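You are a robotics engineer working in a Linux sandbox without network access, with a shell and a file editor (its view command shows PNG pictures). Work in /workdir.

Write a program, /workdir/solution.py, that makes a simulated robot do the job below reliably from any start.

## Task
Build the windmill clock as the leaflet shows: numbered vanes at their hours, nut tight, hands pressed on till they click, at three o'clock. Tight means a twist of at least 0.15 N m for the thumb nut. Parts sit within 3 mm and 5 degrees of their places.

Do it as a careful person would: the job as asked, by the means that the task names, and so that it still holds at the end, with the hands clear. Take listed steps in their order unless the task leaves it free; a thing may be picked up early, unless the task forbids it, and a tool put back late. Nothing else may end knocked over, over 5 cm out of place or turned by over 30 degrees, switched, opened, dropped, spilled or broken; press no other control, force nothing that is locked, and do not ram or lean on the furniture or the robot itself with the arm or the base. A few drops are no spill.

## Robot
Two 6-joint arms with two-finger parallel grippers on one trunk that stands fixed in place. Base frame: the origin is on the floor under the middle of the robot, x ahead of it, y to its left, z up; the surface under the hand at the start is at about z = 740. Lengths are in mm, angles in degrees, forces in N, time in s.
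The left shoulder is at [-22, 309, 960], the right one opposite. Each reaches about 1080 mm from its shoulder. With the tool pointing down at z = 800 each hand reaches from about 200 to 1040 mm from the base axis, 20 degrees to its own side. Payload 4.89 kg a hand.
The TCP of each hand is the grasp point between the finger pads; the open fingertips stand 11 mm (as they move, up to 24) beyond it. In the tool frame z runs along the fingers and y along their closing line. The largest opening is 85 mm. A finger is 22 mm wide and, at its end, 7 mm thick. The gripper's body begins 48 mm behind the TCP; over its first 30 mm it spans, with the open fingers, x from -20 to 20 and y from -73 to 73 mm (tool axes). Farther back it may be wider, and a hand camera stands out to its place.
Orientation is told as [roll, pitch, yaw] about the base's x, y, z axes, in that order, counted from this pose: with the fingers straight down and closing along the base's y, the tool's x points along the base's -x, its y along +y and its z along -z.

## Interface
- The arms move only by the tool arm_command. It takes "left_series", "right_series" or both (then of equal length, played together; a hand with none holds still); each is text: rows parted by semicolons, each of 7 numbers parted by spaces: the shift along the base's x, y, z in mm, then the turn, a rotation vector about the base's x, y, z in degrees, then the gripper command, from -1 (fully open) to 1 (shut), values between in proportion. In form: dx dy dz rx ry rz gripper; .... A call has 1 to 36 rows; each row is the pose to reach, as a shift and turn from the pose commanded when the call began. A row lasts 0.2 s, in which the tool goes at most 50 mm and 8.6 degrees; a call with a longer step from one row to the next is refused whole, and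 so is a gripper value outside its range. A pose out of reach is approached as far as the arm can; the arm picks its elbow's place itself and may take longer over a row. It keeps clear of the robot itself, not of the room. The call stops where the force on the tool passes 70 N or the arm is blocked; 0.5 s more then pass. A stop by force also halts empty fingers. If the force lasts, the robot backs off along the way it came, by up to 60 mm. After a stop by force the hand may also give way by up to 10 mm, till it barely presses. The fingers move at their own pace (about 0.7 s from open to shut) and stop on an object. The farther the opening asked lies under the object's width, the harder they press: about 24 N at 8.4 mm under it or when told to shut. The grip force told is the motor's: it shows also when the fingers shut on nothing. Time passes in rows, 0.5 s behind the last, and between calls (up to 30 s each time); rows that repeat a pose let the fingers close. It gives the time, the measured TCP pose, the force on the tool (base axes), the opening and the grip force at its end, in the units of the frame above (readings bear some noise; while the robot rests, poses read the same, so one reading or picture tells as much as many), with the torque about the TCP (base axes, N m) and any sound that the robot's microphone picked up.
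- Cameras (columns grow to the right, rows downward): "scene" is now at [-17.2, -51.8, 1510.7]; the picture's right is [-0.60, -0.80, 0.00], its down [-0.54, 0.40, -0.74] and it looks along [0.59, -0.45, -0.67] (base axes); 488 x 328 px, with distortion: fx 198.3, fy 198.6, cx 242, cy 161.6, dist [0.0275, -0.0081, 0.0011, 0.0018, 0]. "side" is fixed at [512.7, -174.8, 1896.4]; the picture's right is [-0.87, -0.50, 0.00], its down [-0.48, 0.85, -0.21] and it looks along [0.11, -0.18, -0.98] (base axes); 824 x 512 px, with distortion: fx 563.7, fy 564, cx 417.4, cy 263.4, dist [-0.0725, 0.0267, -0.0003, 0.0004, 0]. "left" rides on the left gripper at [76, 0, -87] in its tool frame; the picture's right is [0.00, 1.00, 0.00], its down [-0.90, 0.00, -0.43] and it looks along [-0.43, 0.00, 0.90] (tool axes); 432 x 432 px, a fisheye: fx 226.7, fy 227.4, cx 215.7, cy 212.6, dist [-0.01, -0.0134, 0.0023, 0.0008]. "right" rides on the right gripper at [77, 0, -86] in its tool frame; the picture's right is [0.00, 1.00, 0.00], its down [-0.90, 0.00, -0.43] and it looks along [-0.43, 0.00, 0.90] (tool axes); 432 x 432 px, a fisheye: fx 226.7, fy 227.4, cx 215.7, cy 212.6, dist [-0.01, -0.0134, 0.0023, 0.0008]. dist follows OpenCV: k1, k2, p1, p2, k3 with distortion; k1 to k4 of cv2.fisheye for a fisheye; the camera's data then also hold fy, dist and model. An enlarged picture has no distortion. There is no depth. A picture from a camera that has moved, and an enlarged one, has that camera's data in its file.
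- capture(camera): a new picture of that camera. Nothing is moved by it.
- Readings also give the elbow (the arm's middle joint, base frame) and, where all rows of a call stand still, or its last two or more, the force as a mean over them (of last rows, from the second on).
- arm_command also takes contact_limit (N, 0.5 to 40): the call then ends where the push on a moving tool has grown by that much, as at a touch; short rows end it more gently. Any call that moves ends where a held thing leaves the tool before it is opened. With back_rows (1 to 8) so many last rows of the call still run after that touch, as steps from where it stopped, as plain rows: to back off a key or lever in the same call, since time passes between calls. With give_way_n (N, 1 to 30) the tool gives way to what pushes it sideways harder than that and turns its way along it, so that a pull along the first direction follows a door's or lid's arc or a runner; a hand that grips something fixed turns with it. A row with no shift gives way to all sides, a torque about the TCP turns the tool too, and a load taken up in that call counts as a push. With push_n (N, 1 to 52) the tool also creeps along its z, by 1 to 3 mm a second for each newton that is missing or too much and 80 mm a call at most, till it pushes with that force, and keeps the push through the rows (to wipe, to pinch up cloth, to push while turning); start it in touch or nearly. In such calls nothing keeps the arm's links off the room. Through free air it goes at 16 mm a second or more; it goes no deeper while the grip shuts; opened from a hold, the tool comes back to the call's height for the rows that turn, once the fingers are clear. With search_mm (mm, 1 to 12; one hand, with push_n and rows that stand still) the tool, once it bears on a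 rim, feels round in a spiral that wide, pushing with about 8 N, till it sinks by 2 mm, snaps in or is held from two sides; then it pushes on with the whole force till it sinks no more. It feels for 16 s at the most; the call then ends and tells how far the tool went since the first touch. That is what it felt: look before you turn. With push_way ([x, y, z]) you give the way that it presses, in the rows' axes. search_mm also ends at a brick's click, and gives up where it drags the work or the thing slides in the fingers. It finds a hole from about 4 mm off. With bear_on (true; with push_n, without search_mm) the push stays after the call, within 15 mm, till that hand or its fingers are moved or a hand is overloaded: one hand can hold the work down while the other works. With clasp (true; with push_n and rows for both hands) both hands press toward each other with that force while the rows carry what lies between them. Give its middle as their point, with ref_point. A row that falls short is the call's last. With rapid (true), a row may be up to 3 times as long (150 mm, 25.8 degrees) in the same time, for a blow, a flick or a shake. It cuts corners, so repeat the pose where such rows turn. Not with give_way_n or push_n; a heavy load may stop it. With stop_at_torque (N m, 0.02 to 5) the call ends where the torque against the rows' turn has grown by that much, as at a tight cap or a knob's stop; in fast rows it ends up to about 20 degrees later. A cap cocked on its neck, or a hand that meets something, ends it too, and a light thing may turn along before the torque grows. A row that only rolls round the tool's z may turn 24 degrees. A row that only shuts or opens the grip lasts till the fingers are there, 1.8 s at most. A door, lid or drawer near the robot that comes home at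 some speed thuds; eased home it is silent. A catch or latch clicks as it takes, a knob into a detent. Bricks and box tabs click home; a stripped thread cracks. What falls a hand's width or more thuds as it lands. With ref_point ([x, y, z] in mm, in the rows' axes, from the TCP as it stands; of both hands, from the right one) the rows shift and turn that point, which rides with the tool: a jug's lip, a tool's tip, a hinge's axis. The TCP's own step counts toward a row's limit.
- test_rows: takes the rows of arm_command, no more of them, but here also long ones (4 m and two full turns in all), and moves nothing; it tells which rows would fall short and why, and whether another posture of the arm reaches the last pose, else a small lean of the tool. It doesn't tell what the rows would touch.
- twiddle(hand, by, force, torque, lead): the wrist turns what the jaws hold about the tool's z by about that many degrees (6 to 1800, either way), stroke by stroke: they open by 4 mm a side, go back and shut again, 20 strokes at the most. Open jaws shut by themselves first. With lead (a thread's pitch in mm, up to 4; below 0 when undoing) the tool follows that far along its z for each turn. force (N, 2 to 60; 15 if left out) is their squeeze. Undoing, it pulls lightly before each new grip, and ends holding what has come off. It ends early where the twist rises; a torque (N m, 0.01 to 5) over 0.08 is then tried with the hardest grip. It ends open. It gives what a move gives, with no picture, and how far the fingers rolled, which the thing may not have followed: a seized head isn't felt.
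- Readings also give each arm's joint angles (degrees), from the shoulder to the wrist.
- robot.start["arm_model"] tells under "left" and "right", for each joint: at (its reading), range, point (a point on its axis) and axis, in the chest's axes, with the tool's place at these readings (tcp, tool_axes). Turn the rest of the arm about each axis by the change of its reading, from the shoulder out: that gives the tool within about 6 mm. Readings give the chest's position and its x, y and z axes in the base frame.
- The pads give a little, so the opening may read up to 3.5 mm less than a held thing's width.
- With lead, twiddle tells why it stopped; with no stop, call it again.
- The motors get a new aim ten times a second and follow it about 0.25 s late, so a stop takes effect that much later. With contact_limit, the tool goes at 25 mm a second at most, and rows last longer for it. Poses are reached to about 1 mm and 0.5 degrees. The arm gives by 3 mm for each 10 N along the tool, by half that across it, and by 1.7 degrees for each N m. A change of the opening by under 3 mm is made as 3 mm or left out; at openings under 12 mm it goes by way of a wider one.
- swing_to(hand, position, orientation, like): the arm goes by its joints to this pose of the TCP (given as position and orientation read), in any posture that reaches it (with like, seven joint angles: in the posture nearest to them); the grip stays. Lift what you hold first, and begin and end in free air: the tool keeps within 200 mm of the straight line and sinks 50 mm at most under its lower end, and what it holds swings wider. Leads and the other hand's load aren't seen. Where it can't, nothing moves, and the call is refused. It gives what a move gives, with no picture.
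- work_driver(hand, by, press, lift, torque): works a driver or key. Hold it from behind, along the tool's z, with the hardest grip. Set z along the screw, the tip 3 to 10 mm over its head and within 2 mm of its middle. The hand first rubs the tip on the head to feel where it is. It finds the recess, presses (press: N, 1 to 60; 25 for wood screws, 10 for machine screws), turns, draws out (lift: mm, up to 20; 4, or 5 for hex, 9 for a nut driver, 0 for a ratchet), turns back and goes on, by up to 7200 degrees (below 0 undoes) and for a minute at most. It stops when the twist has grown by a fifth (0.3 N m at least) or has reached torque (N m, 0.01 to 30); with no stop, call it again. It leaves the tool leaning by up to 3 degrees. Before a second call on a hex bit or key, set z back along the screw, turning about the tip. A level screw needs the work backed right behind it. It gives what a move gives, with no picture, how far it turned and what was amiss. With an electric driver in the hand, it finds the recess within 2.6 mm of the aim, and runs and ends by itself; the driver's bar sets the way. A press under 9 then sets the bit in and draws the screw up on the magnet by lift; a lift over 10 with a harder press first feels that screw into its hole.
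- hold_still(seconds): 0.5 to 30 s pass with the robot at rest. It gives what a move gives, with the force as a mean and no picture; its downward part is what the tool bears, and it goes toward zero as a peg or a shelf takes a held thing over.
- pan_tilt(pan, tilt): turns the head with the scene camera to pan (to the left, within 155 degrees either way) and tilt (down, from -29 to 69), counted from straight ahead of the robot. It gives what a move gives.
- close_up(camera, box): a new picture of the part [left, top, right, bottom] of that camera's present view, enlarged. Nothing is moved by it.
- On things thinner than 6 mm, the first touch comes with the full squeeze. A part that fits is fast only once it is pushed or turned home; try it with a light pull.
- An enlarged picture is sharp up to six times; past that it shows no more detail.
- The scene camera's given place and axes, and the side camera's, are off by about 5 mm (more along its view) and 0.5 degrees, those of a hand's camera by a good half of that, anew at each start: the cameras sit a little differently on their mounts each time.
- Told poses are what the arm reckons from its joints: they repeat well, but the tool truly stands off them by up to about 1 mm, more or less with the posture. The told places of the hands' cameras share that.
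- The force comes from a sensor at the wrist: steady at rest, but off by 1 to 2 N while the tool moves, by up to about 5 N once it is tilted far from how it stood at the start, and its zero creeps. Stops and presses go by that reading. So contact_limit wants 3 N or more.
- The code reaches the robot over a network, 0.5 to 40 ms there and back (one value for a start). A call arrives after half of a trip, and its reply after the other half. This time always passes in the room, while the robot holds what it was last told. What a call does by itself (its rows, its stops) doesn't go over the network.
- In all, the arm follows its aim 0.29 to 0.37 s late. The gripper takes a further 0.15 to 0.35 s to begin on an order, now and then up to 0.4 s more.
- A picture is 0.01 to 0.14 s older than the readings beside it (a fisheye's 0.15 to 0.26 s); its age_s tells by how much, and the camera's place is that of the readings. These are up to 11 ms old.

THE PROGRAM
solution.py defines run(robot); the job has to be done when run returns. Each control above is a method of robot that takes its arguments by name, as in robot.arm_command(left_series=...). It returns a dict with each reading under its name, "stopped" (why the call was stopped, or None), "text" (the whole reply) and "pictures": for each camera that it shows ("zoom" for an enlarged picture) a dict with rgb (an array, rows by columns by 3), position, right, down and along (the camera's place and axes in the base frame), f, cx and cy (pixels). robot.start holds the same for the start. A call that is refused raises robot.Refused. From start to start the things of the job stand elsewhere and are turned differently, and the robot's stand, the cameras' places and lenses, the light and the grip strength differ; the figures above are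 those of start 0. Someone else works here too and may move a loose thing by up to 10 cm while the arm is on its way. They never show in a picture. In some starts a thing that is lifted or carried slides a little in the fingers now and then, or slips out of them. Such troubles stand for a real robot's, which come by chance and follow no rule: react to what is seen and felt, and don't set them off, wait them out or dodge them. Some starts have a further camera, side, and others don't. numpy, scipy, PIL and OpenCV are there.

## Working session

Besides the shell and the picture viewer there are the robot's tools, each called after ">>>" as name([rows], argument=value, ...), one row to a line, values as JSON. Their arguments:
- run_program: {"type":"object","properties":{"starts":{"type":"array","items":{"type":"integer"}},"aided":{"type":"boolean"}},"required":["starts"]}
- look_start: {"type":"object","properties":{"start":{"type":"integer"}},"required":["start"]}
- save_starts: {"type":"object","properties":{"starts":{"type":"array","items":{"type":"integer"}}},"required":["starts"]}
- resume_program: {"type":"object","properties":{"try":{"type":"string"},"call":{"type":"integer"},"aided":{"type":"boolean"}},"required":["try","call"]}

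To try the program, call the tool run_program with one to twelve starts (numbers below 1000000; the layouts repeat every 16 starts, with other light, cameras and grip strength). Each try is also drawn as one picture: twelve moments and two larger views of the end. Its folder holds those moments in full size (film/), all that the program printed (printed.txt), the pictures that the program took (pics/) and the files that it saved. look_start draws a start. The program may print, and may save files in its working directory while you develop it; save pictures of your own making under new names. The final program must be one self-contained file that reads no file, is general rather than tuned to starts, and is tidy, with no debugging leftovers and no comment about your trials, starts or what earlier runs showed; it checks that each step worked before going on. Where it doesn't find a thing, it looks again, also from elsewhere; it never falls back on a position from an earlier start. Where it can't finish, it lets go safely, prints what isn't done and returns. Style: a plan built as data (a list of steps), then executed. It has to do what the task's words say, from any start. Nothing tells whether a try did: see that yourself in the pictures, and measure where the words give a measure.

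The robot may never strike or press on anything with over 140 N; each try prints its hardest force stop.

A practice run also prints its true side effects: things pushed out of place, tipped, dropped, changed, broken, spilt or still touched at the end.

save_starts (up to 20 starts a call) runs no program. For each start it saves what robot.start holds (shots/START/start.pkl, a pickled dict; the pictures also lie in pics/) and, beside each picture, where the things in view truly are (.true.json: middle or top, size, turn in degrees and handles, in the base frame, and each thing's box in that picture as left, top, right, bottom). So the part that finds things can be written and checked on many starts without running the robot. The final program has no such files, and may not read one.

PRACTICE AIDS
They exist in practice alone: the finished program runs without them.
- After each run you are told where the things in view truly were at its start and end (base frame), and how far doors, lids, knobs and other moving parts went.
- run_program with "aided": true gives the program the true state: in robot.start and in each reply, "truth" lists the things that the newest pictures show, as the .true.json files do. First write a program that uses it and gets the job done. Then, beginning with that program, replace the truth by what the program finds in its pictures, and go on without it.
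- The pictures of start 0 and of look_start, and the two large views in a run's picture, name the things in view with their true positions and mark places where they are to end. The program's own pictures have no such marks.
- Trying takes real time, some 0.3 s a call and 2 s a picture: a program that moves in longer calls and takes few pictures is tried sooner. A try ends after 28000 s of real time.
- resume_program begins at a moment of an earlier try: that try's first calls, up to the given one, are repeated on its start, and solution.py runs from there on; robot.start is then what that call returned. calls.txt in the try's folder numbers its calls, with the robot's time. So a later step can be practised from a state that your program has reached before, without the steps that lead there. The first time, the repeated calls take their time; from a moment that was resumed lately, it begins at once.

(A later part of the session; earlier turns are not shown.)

```bash
cd /workdir; head -c 2500 runs/004_start8/printed.txt; ls runs/004_start8/pics | grep png | tr '\n' ' '; cat > mont.py <<'EOF'
import sys,cv2,numpy as np
def mont(files,out,cols=3,size=None,label=True):
    ims=[cv2.imread(f) if isinstance(f,str) else f for f in files]
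    if size is None: size=(ims[0].shape[1],ims[0].shape[0])
    o=[]
    for f,im in zip(files,ims):
        im=cv2.resize(im,size,interpolation=cv2.INTER_AREA if im.shape[1]>size[0] else cv2.INTER_CUBIC)
        if label and isinstance(f,str): cv2.putText(im,f.split('/')[-1][:-4],(4,14),0,0.45,(0,255,255),1)
        o.append(im)
    while len(o)%cols: o.append(np.zeros_like(o[0]))
    cv2.imwrite(out,np.vstack([np.hstack(o[i:i+cols]) for i in range(0,len(o),cols)]))
if __name__=='__main__':
    mont(sys.argv[3:],sys.argv[1],int(sys.argv[2]))
EOF
cd runs/004_start8/pics; python3 ../../../mont.py /workdir/tmp/a.png 3 $(ls *.png | tail -n +5 | head -9)
```

```text
move 9 3.32 None [] [-0.1  0.3  0. ] [0.0, 0.0, 0.0] [13.8, 48.1, 0.0, 56.9, 105.0, 90.0, 13.8] 3.0
t: 3.0
left_position: [534.0, 170.1, 1047.7]
left_orientation: [0.0, 0.0, 0.1]
left_wrist_force: [-0.4, 0.3, 0.3]
left_mean force: [-0.41, -0.16, 0.35]
left_torque: [-0.04, -0.07, 0.0]
left_width: 85.3
left_grasp_force: 0.1
left_joint angles: [13.3, 5.2, 0.0, 98.6, 103.8, 90.0, 13.4]
left_elbow: [95.9, 404.0, 1383.1]
right_position: [799.9, -99.7, 900.0]
right_orientation: [0.0, 0.0, 0.0]
right_wrist_force: [0.4, -0.5, 0.0]
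right_mean force: [0.88, 0.31, -0.15]
right_torque: [0.08, 0.04, 0.0]
right_width: 85.3
right_grasp_force: 0.1
right_joint angles: [13.8, 48.1, 0.0, 56.9, 105.0, 90.0, 13.8]
right_elbow: [366.2, -337.0, 1244.0]
right joints allow a turn about the tool's z of: [160.0, -180.0]
chest position: [-0.1, 0.1, 959.8]
chest axes: [[1.0, 0.0001, 0.0], [-0.0001, 1.0, 0.0], [0.0, 0.0, 1.0]]
head pan, tilt: [1.8, 43.1]
dict_keys(['stopped', 'text', 't', 'left_position', 'left_orientation', 'left_wrist_force', 'left_mean force', 'left_torque', 'left_width', 'left_grasp_force', 'left_joint angles', 'left_elbow', 'right_position', 'right_orientation', 'right_wrist_force', 'right_mean force', 'right_torque', 'right_width', 'right_grasp_force', 'right_joint angles', 'right_elbow', "right joints allow a turn about the tool's z of", 'chest position', 'chest axes', 'head pan, tilt', 'pictures'])
1.320467472076416 dict_keys(['stopped', 'text', 'taken', 'pictures'])
zoom [108, 108, 324, 324] 0.77 1.66 times; it has an f, cx and cy of its own (432, 432, 3) 376.5 215.0 207.7 [ 4.308e-01 -8.000e-04 -9.024e-01] 0.231
zoom [250, 108, 432, 324] 0.83 1.10 times; it has an f, cx and cy of its own (432, 432, 3) 250.3 -22.7 206.5 [ 4.309e-01 -7.000e-04 -9.024e-01] 0.251
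zoom [0, 0, 432, 432] 0.75 0.44 times; it has an f, cx and cy of its own (432, 432, 3) 100.7 215.8 215.8 [ 4.309e-01 -7.000e-04 -9.024e-01] 0.261
zoom [0, 100, 432, 300] 0.74 0.54 times; it has an f, cx and cy of its own (432, 432, 3) 123.1 215.0 231.6 [ 4.309e-01 -7.000e-04 -9.024e-01] 0.237
zoom [300, 200, 336, 236] 0.62 7.11 times; it has an f, cx and cy of its own (432, 432, 3) 1611.5 -576.4 173.1 [ 4.309e-01 -7.000e-04 -9.024e-01] 0.257
move 3 2.18 None [] [-0.6 -0.1 -0.5] [0.0, 0.0, 0.0] [19.1, 59.0, 0.0, 41.0, 99.9, 90.0, 19.1] 4.7
zoom [108, 108, 324, 324] 0.73 1.66 times; it has an f, cx and cy of its own (432, 432, 3) 376.5 215.0 207.7 [ 4.308e-01 -4.000e-04 -9.024e-01] 0.242
zoom [180, 216, 252000_left.png 000_right.png 000_scene.png 000_side.png 002_right.png 003_zoom.png 004_zoom.png 005_zoom.png 006_zoom.png 007_zoom.png 009_right.png 010_zoom.png 011_zoom.png 
```

View /workdir/tmp/a.png

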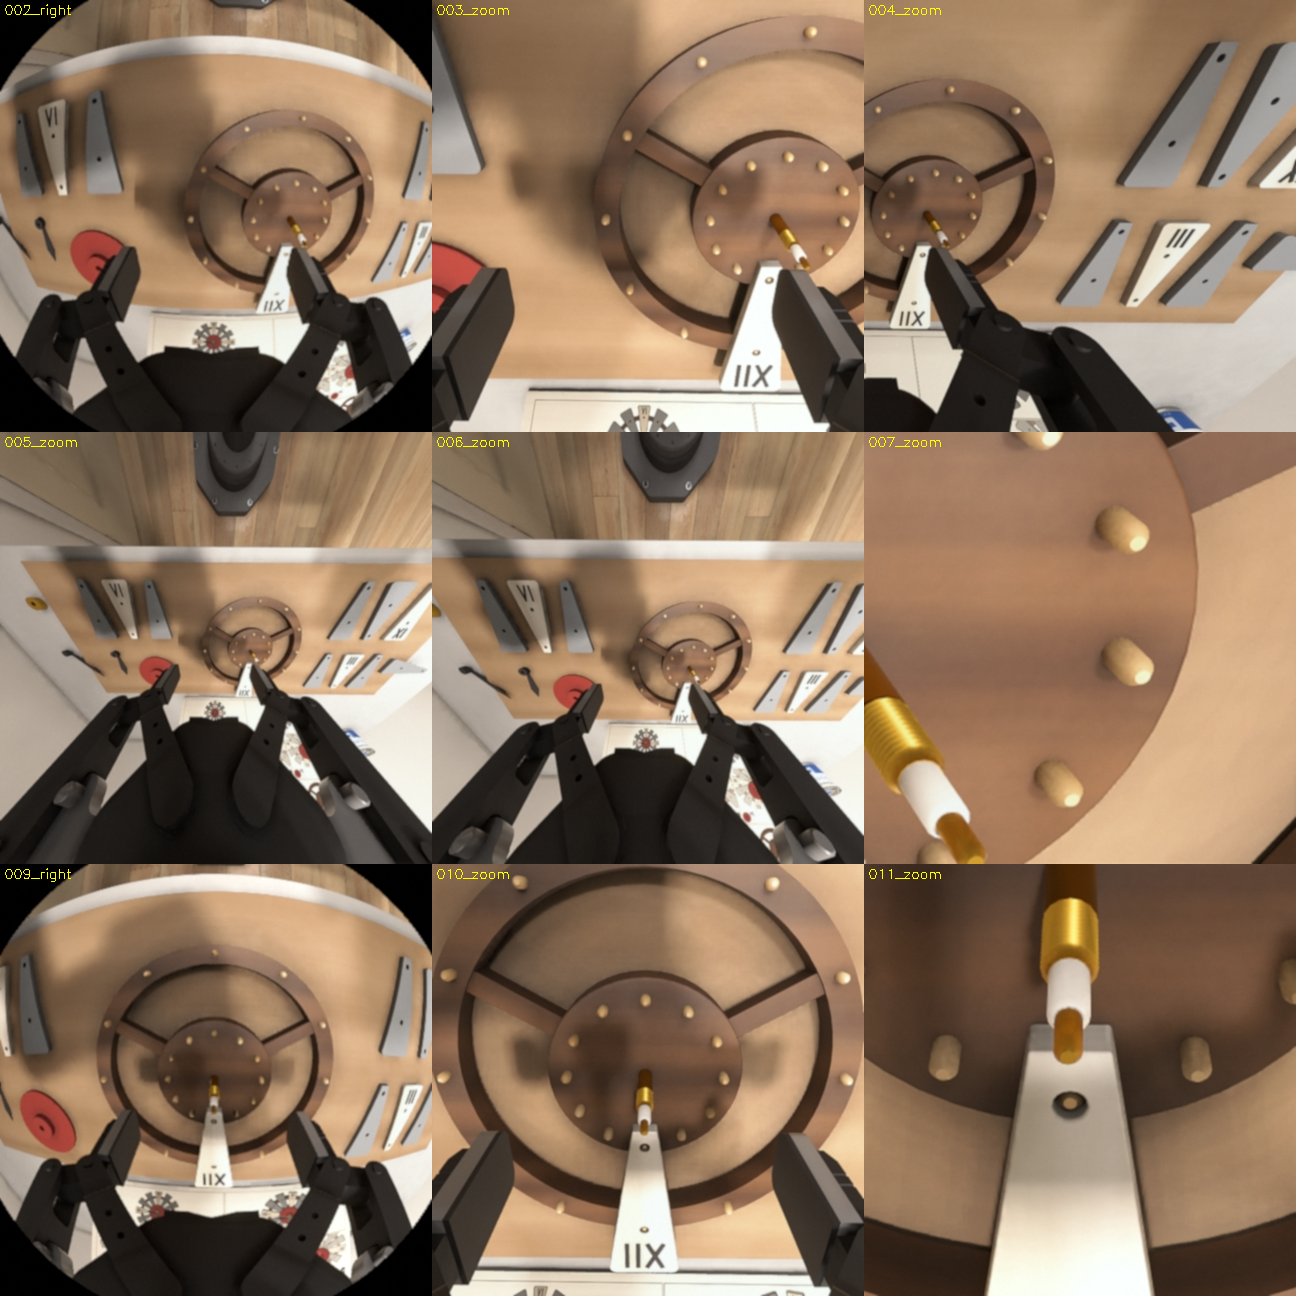

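```bash
mkdir -p /workdir/src /workdir/exp; cd /workdir; cat > exp/lib0.py <<'EOF'
import numpy as np, time, pickle, cv2
from scipy.spatial.transform import Rotation as Rot
R0=np.diag([-1.,1,-1])
def TT(R,p):
    T=np.eye(4); T[:3,:3]=R; T[:3,3]=p; return T
def RR(yaw,pitch=0,roll=0): return Rot.from_euler('xyz',[roll,pitch,yaw],degrees=True).as_matrix()@R0
class X:
    def __init__(s,robot):
        s.robot=robot; s.r=robot.start; s.g={'left':-1,'right':-1}; s.pics=[]
    def pose(s,h):
        return np.array(s.r[h+'_position'],float), Rot.from_euler('xyz',s.r[h+'_orientation'],degrees=True).as_matrix()@R0
    def move(s,h,p,R=None,g=None,step=45,still=2,say=False,**kw):
        p0,Rc=s.pose(h)
        if R is None: R=Rc
        if g is not None: s.g[h]=g
        d=np.array(p)-p0; w=Rot.from_matrix(R@Rc.T).as_rotvec(degrees=True)
        n=int(max(np.linalg.norm(d)/step,np.linalg.norm(w)/8,0))+1
        rows=[list(d*k/n)+list(w*k/n)+[s.g[h]] for k in range(1,n+1)]
        rows+= [rows[-1]]*still
        s.r=r=s.robot.arm_command(**{h+'_series':'; '.join(' '.join('%.3f'%v for v in row) for row in rows)},**kw)
        if say or r['stopped']: s.say(h)
        return r
    def say(s,h,tag=''):
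        r=s.r
        print(tag,'t',r['t'],'stop',r['stopped'],r[h+'_position'],r[h+'_orientation'],'F',r.get(h+'_mean force',r[h+'_wrist_force']),'M',r[h+'_torque'],'w',r[h+'_width'],r[h+'_grasp_force'],{k:v for k,v in r.items() if k not in KNOWN and not k.startswith(('left','right'))} or '')
    def rel(s,h,d,**kw): return s.move(h,s.pose(h)[0]+d,**kw)
    def grip(s,h,w):
        s.g[h]=1-2*w/85
        s.r=s.robot.arm_command(**{h+'_series':'0 0 0 0 0 0 %.4f'%s.g[h]})
    def hold(s,t=0.5): s.r=s.robot.hold_still(seconds=t)
    def zoom(s,h,box,tag=''):
        z=s.robot.close_up(camera=h,box=[int(round(b)) for b in box])['pictures']['zoom']
        z=dict(z); z['tag']=tag; z['cam']=h; z['box']=box
        if h in('left','right'): z['tool']=TT(*s.pose(h)[::-1]); z['width']=s.r[h+'_width']
        s.pics.append(z); return z
    def look(s,h,P,rad,tag=''):
        p,R=s.pose(h)
        c=p+R@[76.5,0,-86.5]; Rc=R@np.array([[0,1,0],[-.902,0,-.431],[-.431,0,.902]]).T
        q=Rc.T@(np.array(P)-c); th=np.arctan2(np.hypot(*q[:2]),q[2]); u=q[:2]/max(1e-9,np.hypot(*q[:2]))*th*227+[215.7,212.6]
        a=rad/np.linalg.norm(q)*227
        return s.zoom(h,np.clip([u[0]-a,u[1]-a,u[0]+a,u[1]+a],0,432),tag)
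    def save(s,name='pics.pkl'): pickle.dump(s.pics,open(name,'wb'))
KNOWN={'stopped','text','t','chest position','chest axes','head pan, tilt','pictures','truth','arm_model'}
EOF
cat > exp/e1.py <<'EOF'
def run(robot):
    x=X(robot); h='right'
    x.move('left',[500,450,1050],RR(0))
    C=np.array([830,-15,0.])
    for yaw,pitch,p in [(0,0,[820,-15,900]),(0,0,[760,-80,870]),(60,0,[820,-15,880]),(130,0,[820,-15,900]),(60,-20,[830,-15,890]),(0,-35,[800,-15,850]),(-60,0,[820,-15,880]),(-120,0,[820,-15,900]),(-60,20,[780,-65,900]),(0,0,[820,-15,870])]:
        x.move(h,p,RR(yaw,pitch)); x.hold(); x.say(h)
        x.look(h,C+[0,0,770],135,'wheel'); x.look(h,C+[0,0,790],50,'hub')
    # side-on views
    x.move(h,[760,-15,870],RR(0,-30)); x.move(h,[790,-15,830],RR(0,-45)); x.hold(); x.say(h)
    x.look(h,C+[0,0,795],40,'spindle'); x.look(h,C+[0,0,770],135,'wheel')
    x.move(h,[780,-100,900],RR(0))
    for name,P,rad in [('cover',[920,-265,757],70),('hour',[888,-365,754],50),('minute',[890,-468,754],70),('nut',[734,-495,745],22),('vane',[750,-362,753],70),('six',[750,-296,753],70)]:
        for yaw,pitch,d in [(0,0,[40,0,60]),(60,0,[0,0,60]),(-50,0,[-20,20,60]),(0,-40,[-30,0,45])]:
            x.move(h,np.array(P)+d,RR(yaw,pitch)); x.hold()
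            x.look(h,P,rad,name)
        x.move(h,np.array(P)+[0,0,90],RR(0))
    # finger length
    for w in (85,65,50,40,30,20,0):
        x.move(h,[730,-130,785],RR(0)); x.grip(h,w); x.hold(); x.say(h,'open %d'%w)
        x.move(h,[730,-130,750],step=2,contact_limit=4); x.hold(); x.say(h,'  touch')
    x.move(h,[730,-130,850],RR(0))
    x.save()
EOF
cat exp/lib0.py exp/e1.py > solution.py
```

```text
(no output)
```

>>> run_program(starts=[8])

```text
start 8: the program ran to its end; ended at 201 s after 161 calls; force stops 0; side effects: none; picture: runs/005_start8/film.png
truly, at the start (base frame, mm): plain vane middle [750.0, -230.0, 753.0], turned -90.0 degrees; plain vane middle [750.0, 200.0, 753.0], turned -90.0 degrees; number three vane middle [910.0, 266.0, 754.0], turned 90.0 degrees; plain vane middle [750.0, -362.0, 753.0], turned -90.0 degrees; plain vane middle [750.0, 266.0, 753.0], turned 90.0 degrees; number six vane middle [750.0, -296.0, 754.0], turned 90.0 degrees; plain vane middle [706.0, 432.0, 753.0], turned 138.0 degrees; plain vane middle [910.0, 200.0, 753.0], turned -90.0 degrees; number nine vane middle [750.0, 332.0, 754.0], turned -90.0 degrees; plain vane middle [910.0, 332.0, 753.0], turned -90.0 degrees; plain vane middle [895.0, 436.0, 753.0], turned 173.0 degrees; hub cover middle [920.0, -265.0, 757.0], turned -90.0 degrees; thumb nut middle [734.0, -495.0, 745.0], turned -132.0 degrees; hour hand middle [888.0, -365.0, 754.0], turned 0.0 degrees; minute hand middle [890.0, -468.0, 754.0], turned -41.0 degrees
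truly, at the end (base frame, mm): plain vane middle [750.0, -230.0, 753.0], turned -90.0 degrees; plain vane middle [750.0, 200.0, 753.0], turned -90.0 degrees; number three vane middle [910.0, 266.0, 754.0], turned 90.0 degrees; plain vane middle [750.0, -362.0, 753.0], turned -90.0 degrees; plain vane middle [750.0, 266.0, 753.0], turned 90.0 degrees; number six vane middle [750.0, -296.0, 754.0], turned 90.0 degrees; plain vane middle [706.0, 432.0, 753.0], turned 138.0 degrees; plain vane middle [910.0, 200.0, 753.0], turned -90.0 degrees; number nine vane middle [750.0, 332.0, 754.0], turned -90.0 degrees; plain vane middle [910.0, 332.0, 753.0], turned -90.0 degrees; plain vane middle [895.0, 436.0, 753.0], turned 173.0 degrees; hub cover middle [920.0, -265.0, 757.0], turned -90.0 degrees; thumb nut middle [734.0, -495.0, 745.0], turned -132.0 degrees; hour hand middle [888.0, -365.0, 754.0], turned 0.0 degrees; minute hand middle [890.0, -468.0, 754.0], turned -41.0 degrees; clock frame middle [852.0, -15.0, 787.0], turned -90.0 degrees
stopped in row 10 (right hand)': "the force on the tool changed by as much as was asked; the commanded pose now lies on the row's line, as far along as the tool got"}
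  touch t 178.8 stop None [730.2, -129.9, 771.2] [0.1, 0.0, 0.0] F [0.44, -0.3, 0.63] M [0.01, 0.08, 0.01] w 40.5 0.1 {'stops so far': 1}
open 30 t 182.4 stop None [730.0, -129.8, 785.0] [0.1, 0.0, 0.0] F [0.31, 0.05, -0.31] M [0.0, 0.08, 0.0] w 30.4 0.0 {'stops so far': 1}
 t 184.7 stop stopped in row 9 (right hand): the force on the tool changed by as much as was asked; the commanded pose now lies on the row's line, as far along as the tool got [730.1, -129.7, 772.2] [0.0, 0.0, 0.0] F [0.4, 0.0, 1.0] M [0.0, 0.02, 0.02] w 30.4 0.2 {'stops so far': 1, 'stopped in row 9 (right hand)': "the force on the tool changed by as much as was asked; the commanded pose now lies on the row's line, as far along as the tool got"}
  touch t 185.7 stop None [730.1, -129.7, 772.3] [0.1, 0.0, 0.0] F [0.36, -0.22, 0.84] M [0.06, 0.02, 0.01] w 30.4 0.1 {'stops so far': 1}
open 20 t 189.3 stop None [729.9, -130.5, 784.9] [0.1, 0.0, 0.0] F [0.53, -0.39, -0.57] M [0.06, 0.07, 0.0] w 20.4 0.1 {'stops so far': 1}
 t 191.6 stop stopped in row 9 (right hand): the force on the tool changed by as much as was asked; the commanded pose now lies on the row's line, as far along as the tool got [729.8, -130.7, 772.9] [0.0, 0.0, 0.0] F [0.1, 0.1, 1.1] M [-0.01, -0.03, 0.01] w 20.4 0.0 {'stops so far': 1, 'stopped in row 9 (right hand)': "the force on the tool changed by as much as was asked; the commanded pose now lies on the row's line, as far along as the tool got"}
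  touch t 192.6 stop None [729.8, -130.7, 773.0] [0.1, 0.0, 0.0] F [0.34, 0.04, 0.61] M [0.02, 0.07, 0.02] w 20.4 0.0 {'stops so far': 1}
open 0 t 196.2 stop None [729.7, -129.5, 784.9] [-0.4, 0.0, 0.0] F [0.23, -0.21, -0.63] M [0.05, 0.08, 0.0] w 0.0 28.3 {'stops so far': 1}
 t 198.4 stop stopped in row 9 (right hand): the force on the tool changed by as much as was asked; the commanded pose now lies on the row's line, as far along as the tool got [730.2, -129.5, 772.6] [-0.4, 0.0, 0.0] F [-0.1, -0.4, 1.0] M [0.06, -0.02, 0.02] w 0.0 28.0 {'stops so far': 1, 'stopped in row 9 (right hand)': "the force on the tool changed by as much as was asked; the commanded pose now lies on the row's line, as far along as the tool got"}
  touch t 199.4 stop None [730.2, -129.4, 772.7] [-0.4, 0.0, 0.0] F [-0.06, -0.24, 0.48] M [0.04, -0.04, 0.01] w 0.0 28.0 {'stops so far': 1}
```

```bash
cd /workdir; grep -v '^ t' runs/005_start8/printed.txt | cut -c1-150; ls runs/005_start8; python3 -c "
import pickle,cv2
from mont import mont
P=pickle.load(open('runs/005_start8/pics.pkl','rb'))
print([(i,p['tag']) for i,p in enumerate(P)])
mont([P[i]['rgb'][:,:,::-1].copy() for i in [20,21,23,25,26,27,29,31,33,34,37,41]],'tmp/a.png',4)
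"
```

```text
open 85 t 154.1 stop None [730.1, -130.4, 784.8] [0.1, 0.1, 0.0] F [0.2, -0.67, -0.02] M [0.08, 0.01, -0.01] w 85.3 0.0 {'stops so far': 1}
  touch t 156.9 stop None [730.5, -130.0, 779.4] [0.2, 0.1, 0.0] F [0.31, -0.81, 0.86] M [0.1, 0.03, 0.0] w 85.3 0.1 {'stops so far': 1}
open 65 t 160.7 stop None [729.5, -130.1, 784.4] [-0.3, 0.1, 0.0] F [0.14, -0.46, -0.61] M [0.05, 0.03, -0.01] w 65.2 0.0 {'stops so far': 1}
  touch t 164.7 stop None [729.7, -129.8, 766.5] [-0.3, 0.1, 0.0] F [0.35, -0.71, 1.27] M [0.02, 0.05, 0.01] w 65.2 0.1 {'stops so far': 1}
open 50 t 168.3 stop None [730.2, -130.7, 784.6] [0.1, 0.0, 0.0] F [0.4, 0.23, -0.66] M [-0.02, 0.06, 0.0] w 50.4 0.0 {'stops so far': 1}
  touch t 171.9 stop None [730.1, -130.2, 769.7] [0.1, 0.0, 0.0] F [0.6, -0.42, 0.66] M [0.06, 0.08, 0.01] w 50.4 0.1 {'stops so far': 1}
open 40 t 175.3 stop None [730.0, -129.9, 784.9] [0.1, 0.0, 0.0] F [0.17, -0.21, -0.37] M [0.05, 0.01, -0.01] w 40.5 0.1 {'stops so far': 1}
  touch t 178.8 stop None [730.2, -129.9, 771.2] [0.1, 0.0, 0.0] F [0.44, -0.3, 0.63] M [0.01, 0.08, 0.01] w 40.5 0.1 {'stops so far': 1}
open 30 t 182.4 stop None [730.0, -129.8, 785.0] [0.1, 0.0, 0.0] F [0.31, 0.05, -0.31] M [0.0, 0.08, 0.0] w 30.4 0.0 {'stops so far': 1}
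  touch t 185.7 stop None [730.1, -129.7, 772.3] [0.1, 0.0, 0.0] F [0.36, -0.22, 0.84] M [0.06, 0.02, 0.01] w 30.4 0.1 {'stops so far': 1}
open 20 t 189.3 stop None [729.9, -130.5, 784.9] [0.1, 0.0, 0.0] F [0.53, -0.39, -0.57] M [0.06, 0.07, 0.0] w 20.4 0.1 {'stops so far': 1}
  touch t 192.6 stop None [729.8, -130.7, 773.0] [0.1, 0.0, 0.0] F [0.34, 0.04, 0.61] M [0.02, 0.07, 0.02] w 20.4 0.0 {'stops so far': 1}
open 0 t 196.2 stop None [729.7, -129.5, 784.9] [-0.4, 0.0, 0.0] F [0.23, -0.21, -0.63] M [0.05, 0.08, 0.0] w 0.0 28.3 {'stops so far': 1}
  touch t 199.4 stop None [730.2, -129.4, 772.7] [-0.4, 0.0, 0.0] F [-0.06, -0.24, 0.48] M [0.04, -0.04, 0.01] w 0.0 28.0 {'stops so far': 1}
calls.txt
film
film.png
pics
pics.pkl
printed.txt
solution.py
[(0, 'wheel'), (1, 'hub'), (2, 'wheel'), (3, 'hub'), (4, 'wheel'), (5, 'hub'), (6, 'wheel'), (7, 'hub'), (8, 'wheel'), (9, 'hub'), (10, 'wheel'), (11, 'hub'), (12, 'wheel'), (13, 'hub'), (14, 'wheel'), (15, 'hub'), (16, 'wheel'), (17, 'hub'), (18, 'wheel'), (19, 'hub'), (20, 'spindle'), (21, 'wheel'), (22, 'cover'), (23, 'cover'), (24, 'cover'), (25, 'cover'), (26, 'hour'), (27, 'hour'), (28, 'hour'), (29, 'hour'), (30, 'minute'), (31, 'minute'), (32, 'minute'), (33, 'minute'), (34, 'nut'), (35, 'nut'), (36, 'nut'), (37, 'nut'), (38, 'vane'), (39, 'vane'), (40, 'vane'), (41, 'vane'), (42, 'six'), (43, 'six'), (44, 'six'), (45, 'six')]
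```

View /workdir/tmp/a.png

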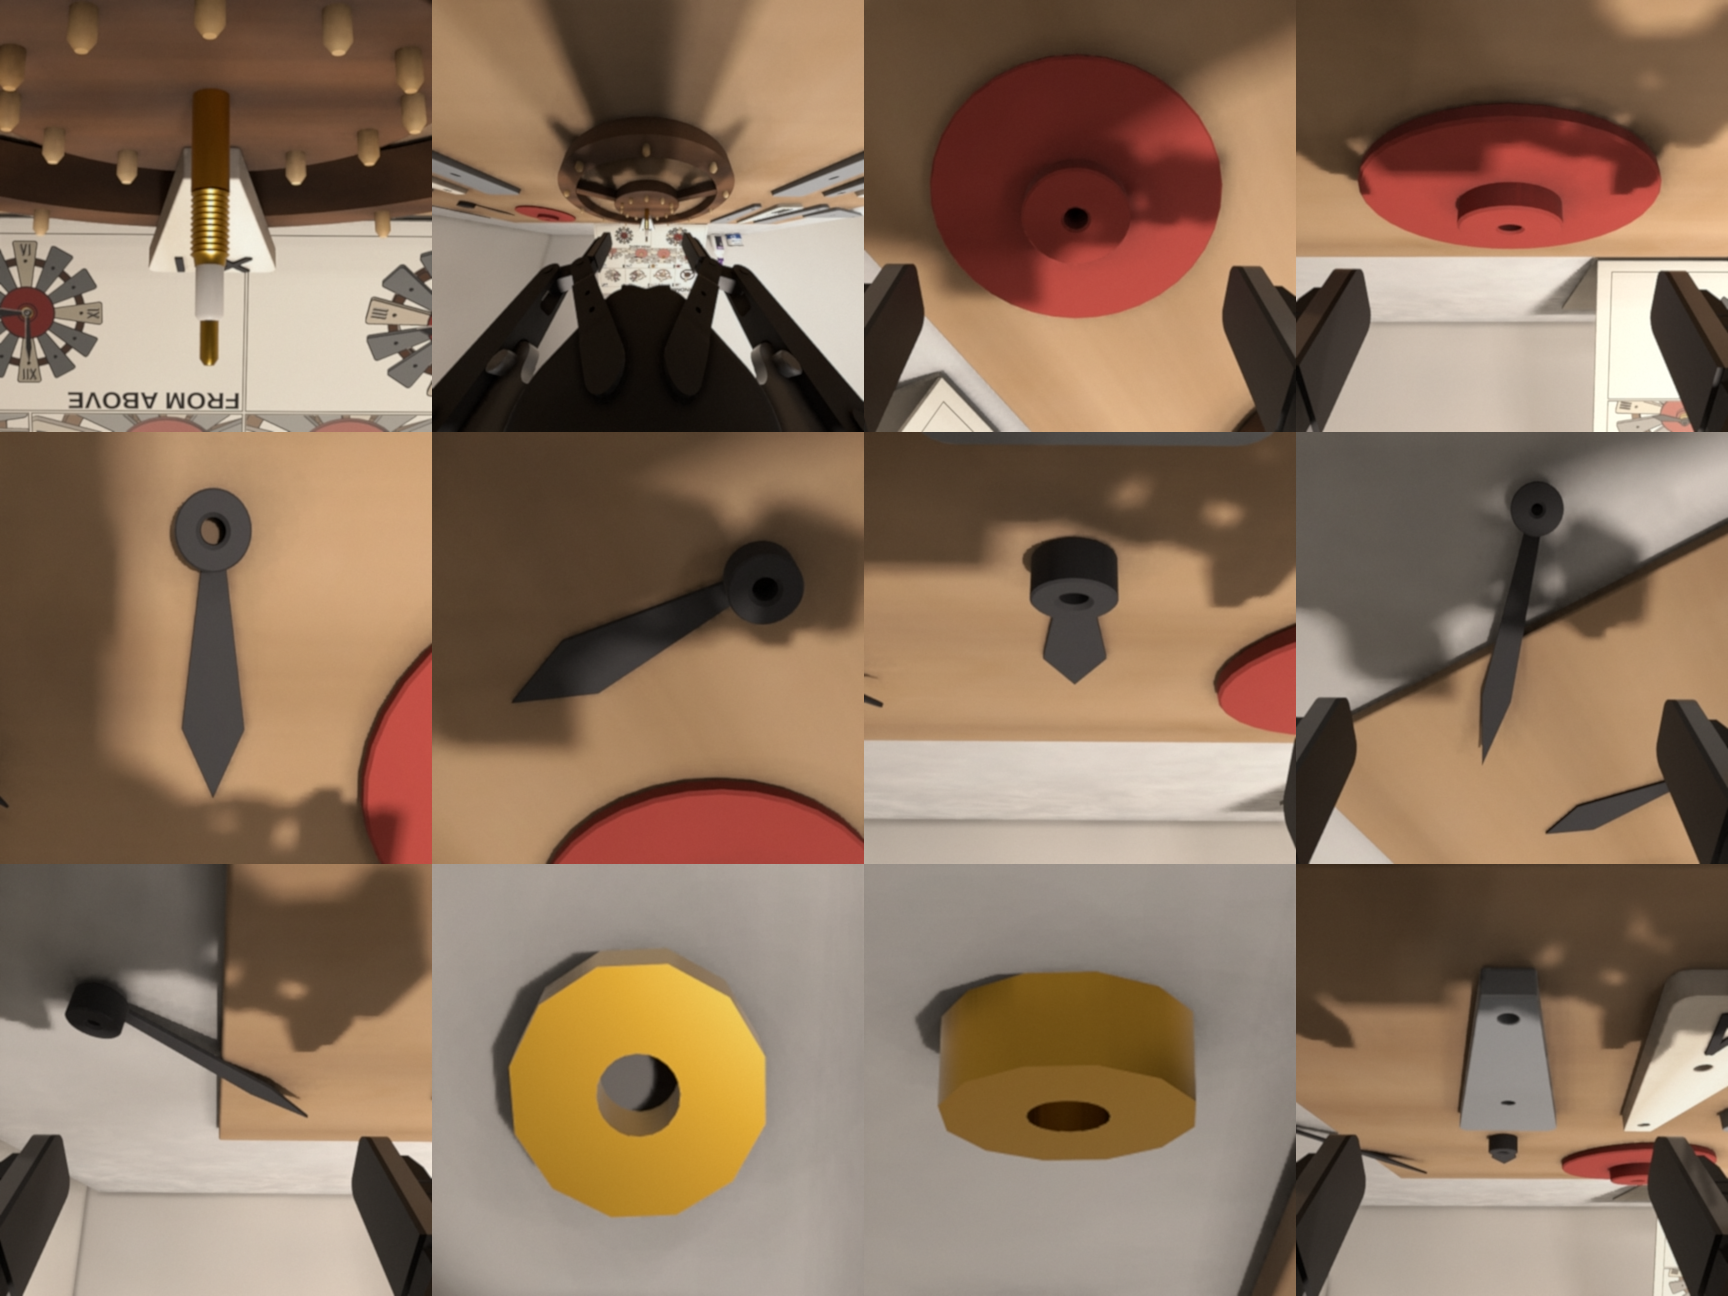

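```bash
cd /workdir; cat > dev.py <<'EOF'
import json,cv2,numpy as np,pickle
from mont import mont
def load(path):
    d=json.load(open(path[:-4]+'.json')); d['rgb']=cv2.imread(path)[:,:,::-1].copy()
    for k in ('position','right','down','along'): d[k]=np.array(d[k])
    return d
def proj(p,P):
    q=(np.asarray(P,float)-p['position'])@np.array([p['right'],p['down'],p['along']]).T
    return q[...,:2]/q[...,2:]*p['f']+[p['cx'],p['cy']]
def plane(p,o,a,b,ra,rb,s,grid=10):
    A,B=np.meshgrid(np.arange(ra[0],ra[1],s),np.arange(rb[1],rb[0],-s))
    P=np.array(o)+A[...,None]*np.array(a)+B[...,None]*np.array(b)
    uv=proj(p,P).astype(np.float32)
    im=cv2.remap(p['rgb'][:,:,::-1].copy(),uv[...,0],uv[...,1],cv2.INTER_CUBIC)
    ov=im.copy()
    for v in np.arange(np.ceil(ra[0]/grid)*grid,ra[1],grid):
        x=int(round((v-ra[0])/s)); cv2.line(ov,(x,0),(x,9999),(255,255,0),1); cv2.putText(im,'%d'%v,(x+1,10),0,0.35,(255,255,255),1)
    for v in np.arange(np.ceil(rb[0]/grid)*grid,rb[1],grid):
        y=int(round((rb[1]-v)/s)); cv2.line(ov,(0,y),(9999,y),(255,255,0),1); cv2.putText(im,'%d'%v,(1,y-1),0,0.35,(255,255,255),1)
    return cv2.addWeighted(im,0.75,ov,0.25,0)
EOF
python3 -c "
from dev import *
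p=load('runs/003_start8/pics/006_zoom.png')
a=plane(p,[830,-15,767],[0,-1,0],[1,0,0],(-140,140),(-130,170),0.33)
P=pickle.load(open('runs/005_start8/pics.pkl','rb'))
b=plane(P[20],[830,-15,749],[0,-1,0],[0,0,1],(-20,20),(0,99),0.109,5)
b=cv2.resize(b,(b.shape[1],a.shape[0]))
c=plane(P[26],[888,-365,751],[0,-1,0],[1,0,0],(-20,20),(-49,50),0.109,5)
c=cv2.resize(c,(c.shape[1],a.shape[0]))
cv2.imwrite('tmp/a.png',np.hstack([a,b,c]))
"
```

```text
(no output)
```

View /workdir/tmp/a.png

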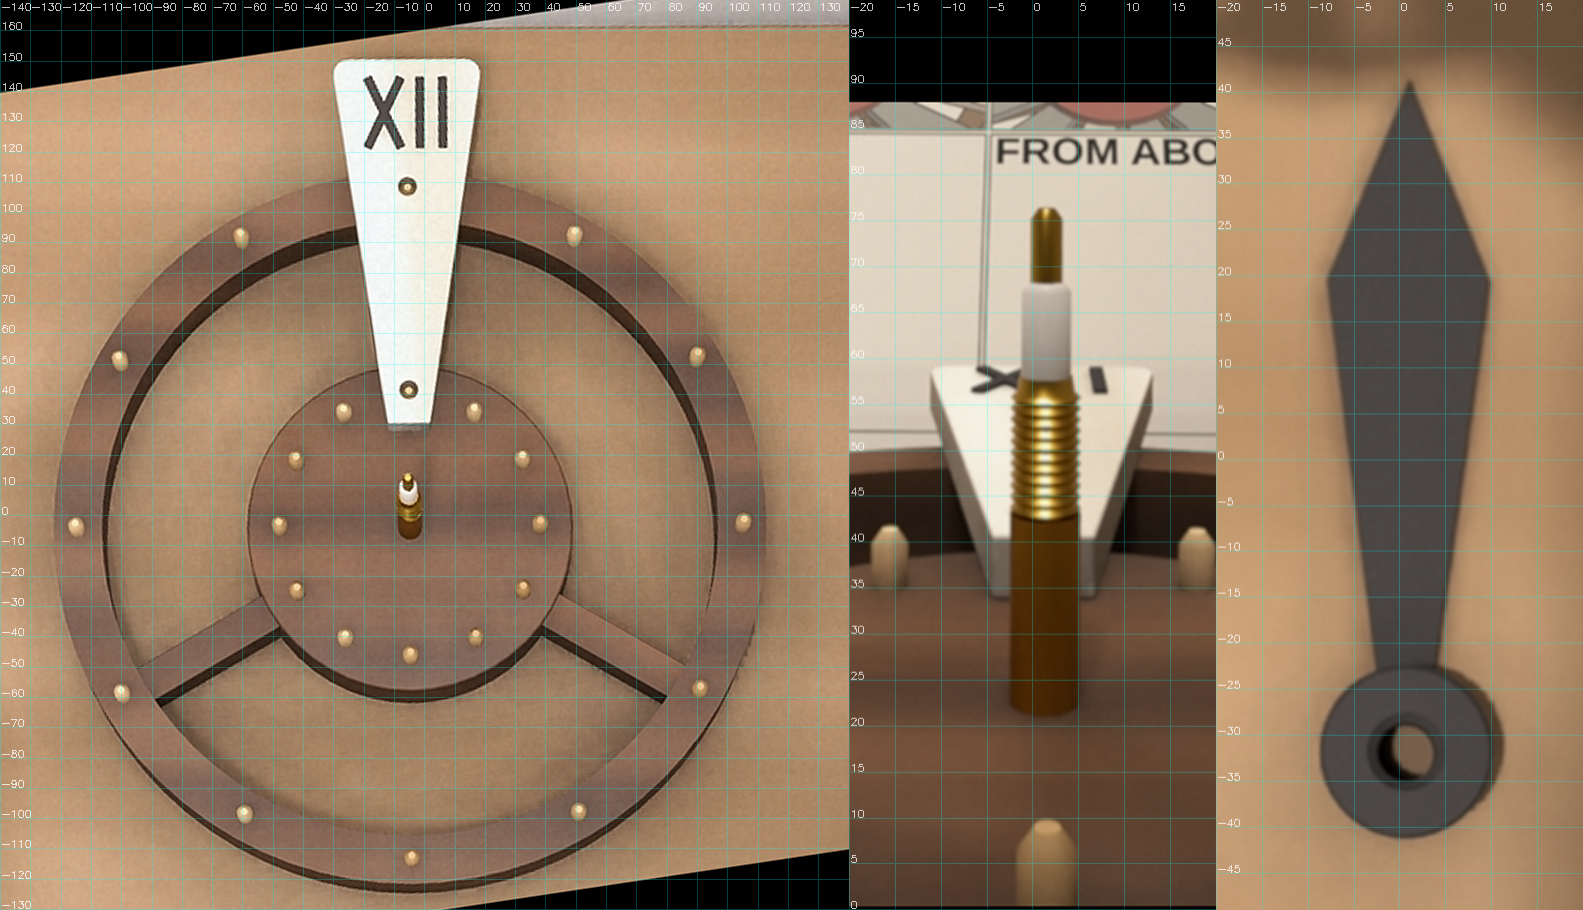

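```bash
cd /workdir; cat > meas.py <<'EOF'
from dev import *
from scipy.optimize import least_squares
from scipy.spatial.transform import Rotation as Rot
from scipy.ndimage import map_coordinates
def pose6(v):
    T=np.eye(4); T[:3,:3]=Rot.from_rotvec(np.radians(v[3:])).as_matrix(); T[:3,3]=v[:3]; return T
def camT(p,c):
    T=np.eye(4); T[:3,:3]=np.array([p['right'],p['down'],p['along']]).T; T[:3,3]=p['position']; return T@pose6(c)
def pr(p,M,P):
    q=P@M[:3,:3].T+M[:3,3]
    return q[:,:2]/q[:,2:]*p['f']+[p['cx'],p['cy']]
def circ(c,r,z,n,a0=0,a1=360):
    a=np.radians(a0+(np.arange(n)+.5)*(a1-a0)/n); u=np.c_[np.cos(a),np.sin(a),0*a]
    return u*r+[c[0],c[1],z], np.c_[-u[:,1],u[:,0],0*a]
def line(a,b,n):
    a=np.array(a,float);b=np.array(b,float);s=((np.arange(n)+.5)/n)[:,None]
    return a+(b-a)*s, np.tile((b-a)/np.linalg.norm(b-a),(n,1))
def sil(c,r0,z0,r1,z1,eye,n):
    d=eye[:2]-c; D=np.linalg.norm(d); a=np.arctan2(d[1],d[0])
    k=(r1-r0)/(z1-z0); re=r0+k*(eye[2]-z0)
    b=np.arccos(np.clip(re/D,-1,1)); o=[]
    for s in (1,-1):
        u=np.array([np.cos(a+s*b),np.sin(a+s*b)])
        o.append(line([*(c+r0*u),z0],[*(c+r1*u),z1],n))
    return cat(o)
def cat(o): return np.vstack([a for a,b in o]),np.vstack([b for a,b in o])
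def facing(c,eye,half):
    a=np.degrees(np.arctan2(eye[1]-c[1],eye[0]-c[0])); return a-half,a+half
def search(p,uv,n,w):
    if 'L' not in p: p['L']=cv2.GaussianBlur(np.log(p['rgb'].astype(np.float32)+12),(0,0),0.8)
    s=np.arange(-w-1,w+1.01,0.5); t=np.c_[-n[:,1],n[:,0]]
    prof=0
    for k in (-1.5,0,1.5):
        q=(uv[:,None]+s[None,:,None]*n[:,None]+k*t[:,None]).astype(np.float32)
        prof=prof+cv2.remap(np.exp(p['L']),q[...,0],q[...,1],cv2.INTER_LINEAR)/3
    g=np.linalg.norm(prof[:,2:]-prof[:,:-2],axis=2); s=s[1:-1]
    i=np.argmax(g[:,1:-1],1)+1; r=np.arange(len(g))
    a,b,c=g[r,i-1],g[r,i],g[r,i+1]
    ok=(b>=a)&(b>=c)&(b>4)&(uv>4).all(1)&(uv<428).all(1)
    return s[i]+0.25*(a-c)/np.minimum(a-2*b+c,-1e-6),ok
def fit(pics,model,par,free,windows=(8,5,3,2),out=None):
    par={k:np.atleast_1d(np.array(v,float)) for k,v in par.items()}
    def unpack(x):
        d={k:v.copy() for k,v in par.items()}; i=0
        for k,m in free:
            m=np.arange(len(d[k])) if m is None else np.array(m); d[k][m]=x[i:i+len(m)]; i+=len(m)
        return d
    def view(d,p):
        M=np.linalg.inv(camT(p,d['cam']))@pose6(d['pose']); eye=np.linalg.inv(M)[:3,3]
        P,T=model({k:(v[0] if len(v)==1 else v) for k,v in d.items()},eye,p); return M,P,T
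    x=np.concatenate([par[k] if m is None else par[k][m] for k,m in free])
    for w in windows:
        d=unpack(x); obs=[]
        for p in pics:
            M,P,T=view(d,p); uv=pr(p,M,P); t=pr(p,M,P+T*.01)-uv; t/=np.linalg.norm(t,axis=1,keepdims=True); n=np.c_[-t[:,1],t[:,0]]
            s,ok=search(p,uv,n,w); obs.append((uv+s[:,None]*n,n,ok))
        def res(x):
            d=unpack(x); o=[]
            for p,(q,n,ok) in zip(pics,obs):
                M,P,T=view(d,p); o.append(((pr(p,M,P)-q)*n).sum(1)[ok])
            return np.concatenate(o)
        r=least_squares(res,x,loss='cauchy',f_scale=max(w/5,0.4),x_scale='jac',diff_step=None,max_nfev=15); x=r.x
    d=unpack(x); print('median res',np.median(abs(r.fun)),len(r.fun))
    print({k:np.round(d[k],2).tolist() for k,m in free})
    if out:
        ims=[]
        for p in pics:
            M,P,T=view(d,p); im=cv2.resize(p['rgb'][:,:,::-1],None,fx=2,fy=2,interpolation=cv2.INTER_CUBIC)
            for u in pr(p,M,P):
                if abs(u).max()<2000: cv2.circle(im,(int((u[0]*2+.5)*16),int((u[1]*2+.5)*16)),16,(0,255,0),-1,cv2.LINE_AA,4)
            ims.append(im)
        mont([ims[i] for i in out],'tmp/a.png',2)
    return d
def vane_top(m,x0,z):
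    o=[line([x0+1,s*m['w0'],z],[x0+m['L']-7,s*(m['w0']+m['k']*(m['L']-8)),z],30) for s in (1,-1)]
    o+=[line([x0,-5,z],[x0,5,z],8),line([x0+m['L'],-18,z],[x0+m['L'],18,z],12)]
    return o
def wheel(m,eye,p):
    z=m['zt']; o=[circ([0,0],m['rh'],z,60,20,340),circ([0,0],m['ri'],z,90,20,340),circ([0,0],m['ro'],z,90,20,340)]
    o+=vane_top(m,m['x0'],m['zv'])+[circ([m['p1'],0],m['hole'],m['zv'],12),circ([m['p2'],0],m['hole'],m['zv'],12)]
    for k in range(1,12):
        for r in (m['p1'],m['p2']):
            c=r*np.array([np.cos(k*np.pi/6),np.sin(k*np.pi/6)])
            o+=[sil(c,m['rp'],z+.5,m['rp'],z+4,eye,2),circ(c,m['rt'],m['zp'],6),circ(c,m['rp'],z,3,*facing(c,eye,60))]
    c=np.zeros(2)
    o+=[sil(c,m['s1'],z+2,m['s1'],42,eye,10),sil(c,m['s2'],60,m['s2'],66,eye,6),sil(c,m['s3'],70,m['s3'],73,eye,4),circ(c,m['s1'],z,5,*facing(c,eye,60))]
    return cat(o)
if __name__=='__main__':
    P=pickle.load(open('runs/005_start8/pics.pkl','rb'))
    par=dict(cam=[0]*6,pose=[835,-15,749,0,0,0],zt=22,rh=53.5,ri=101,ro=117.5,x0=32,L=120,w0=7.2,k=.153,zv=31,p1=43,p2=110,hole=3.1,rp=2.5,rt=1,zp=30,s1=3.6,s2=2.6,s3=1.6)
    pics=P[0:20:2]
    par=fit(pics,wheel,par,[('cam',None),('pose',[0,1,2,5])],(16,12,8,6,4))
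    par=fit(pics,wheel,par,[('cam',None),('pose',[0,1,2,5])]+[(k,None) for k in 'rh ri ro x0 L w0 k zv p1 p2'.split()],(5,3,2))
    par=fit(P[:20],wheel,par,[('cam',None),('pose',[0,1,2,5])]+[(k,None) for k in par if k not in('cam','pose','zt')],(5,4,3,2),out=[2,3,10,11])
    pickle.dump(par,open('tmp/par.pkl','wb'))
EOF
time python3 meas.py
```

```text
median res 0.5428385715274999 6364
{'cam': [0.84, -1.03, 0.43, -0.45, 0.15, -0.3], 'pose': [836.02, -15.14, 747.38, 0.0, 0.0, -0.01]}
median res 0.2788902021173991 5814
{'cam': [1.19, -0.79, -0.12, -0.37, 0.05, -0.24], 'pose': [836.18, -15.15, 746.94, 0.0, 0.0, -0.09], 'rh': [53.62], 'ri': [101.74], 'ro': [117.89], 'x0': [31.79], 'L': [120.24], 'w0': [7.32], 'k': [0.15], 'zv': [30.48], 'p1': [43.04], 'p2': [110.22]}
median res 0.33880350794208725 8583
{'cam': [0.8, -0.67, -0.0, -0.32, 0.12, -0.25], 'pose': [836.08, -15.13, 747.17, 0.0, 0.0, -0.06], 'rh': [53.52], 'ri': [101.63], 'ro': [117.76], 'x0': [31.88], 'L': [119.84], 'w0': [7.12], 'k': [0.15], 'zv': [30.79], 'p1': [42.92], 'p2': [109.98], 'hole': [2.95], 'rp': [2.37], 'rt': [1.14], 'zp': [30.28], 's1': [3.92], 's2': [2.84], 's3': [1.76]}
real	1m11.391s
user	1m17.972s
sys	0m0.176s
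```

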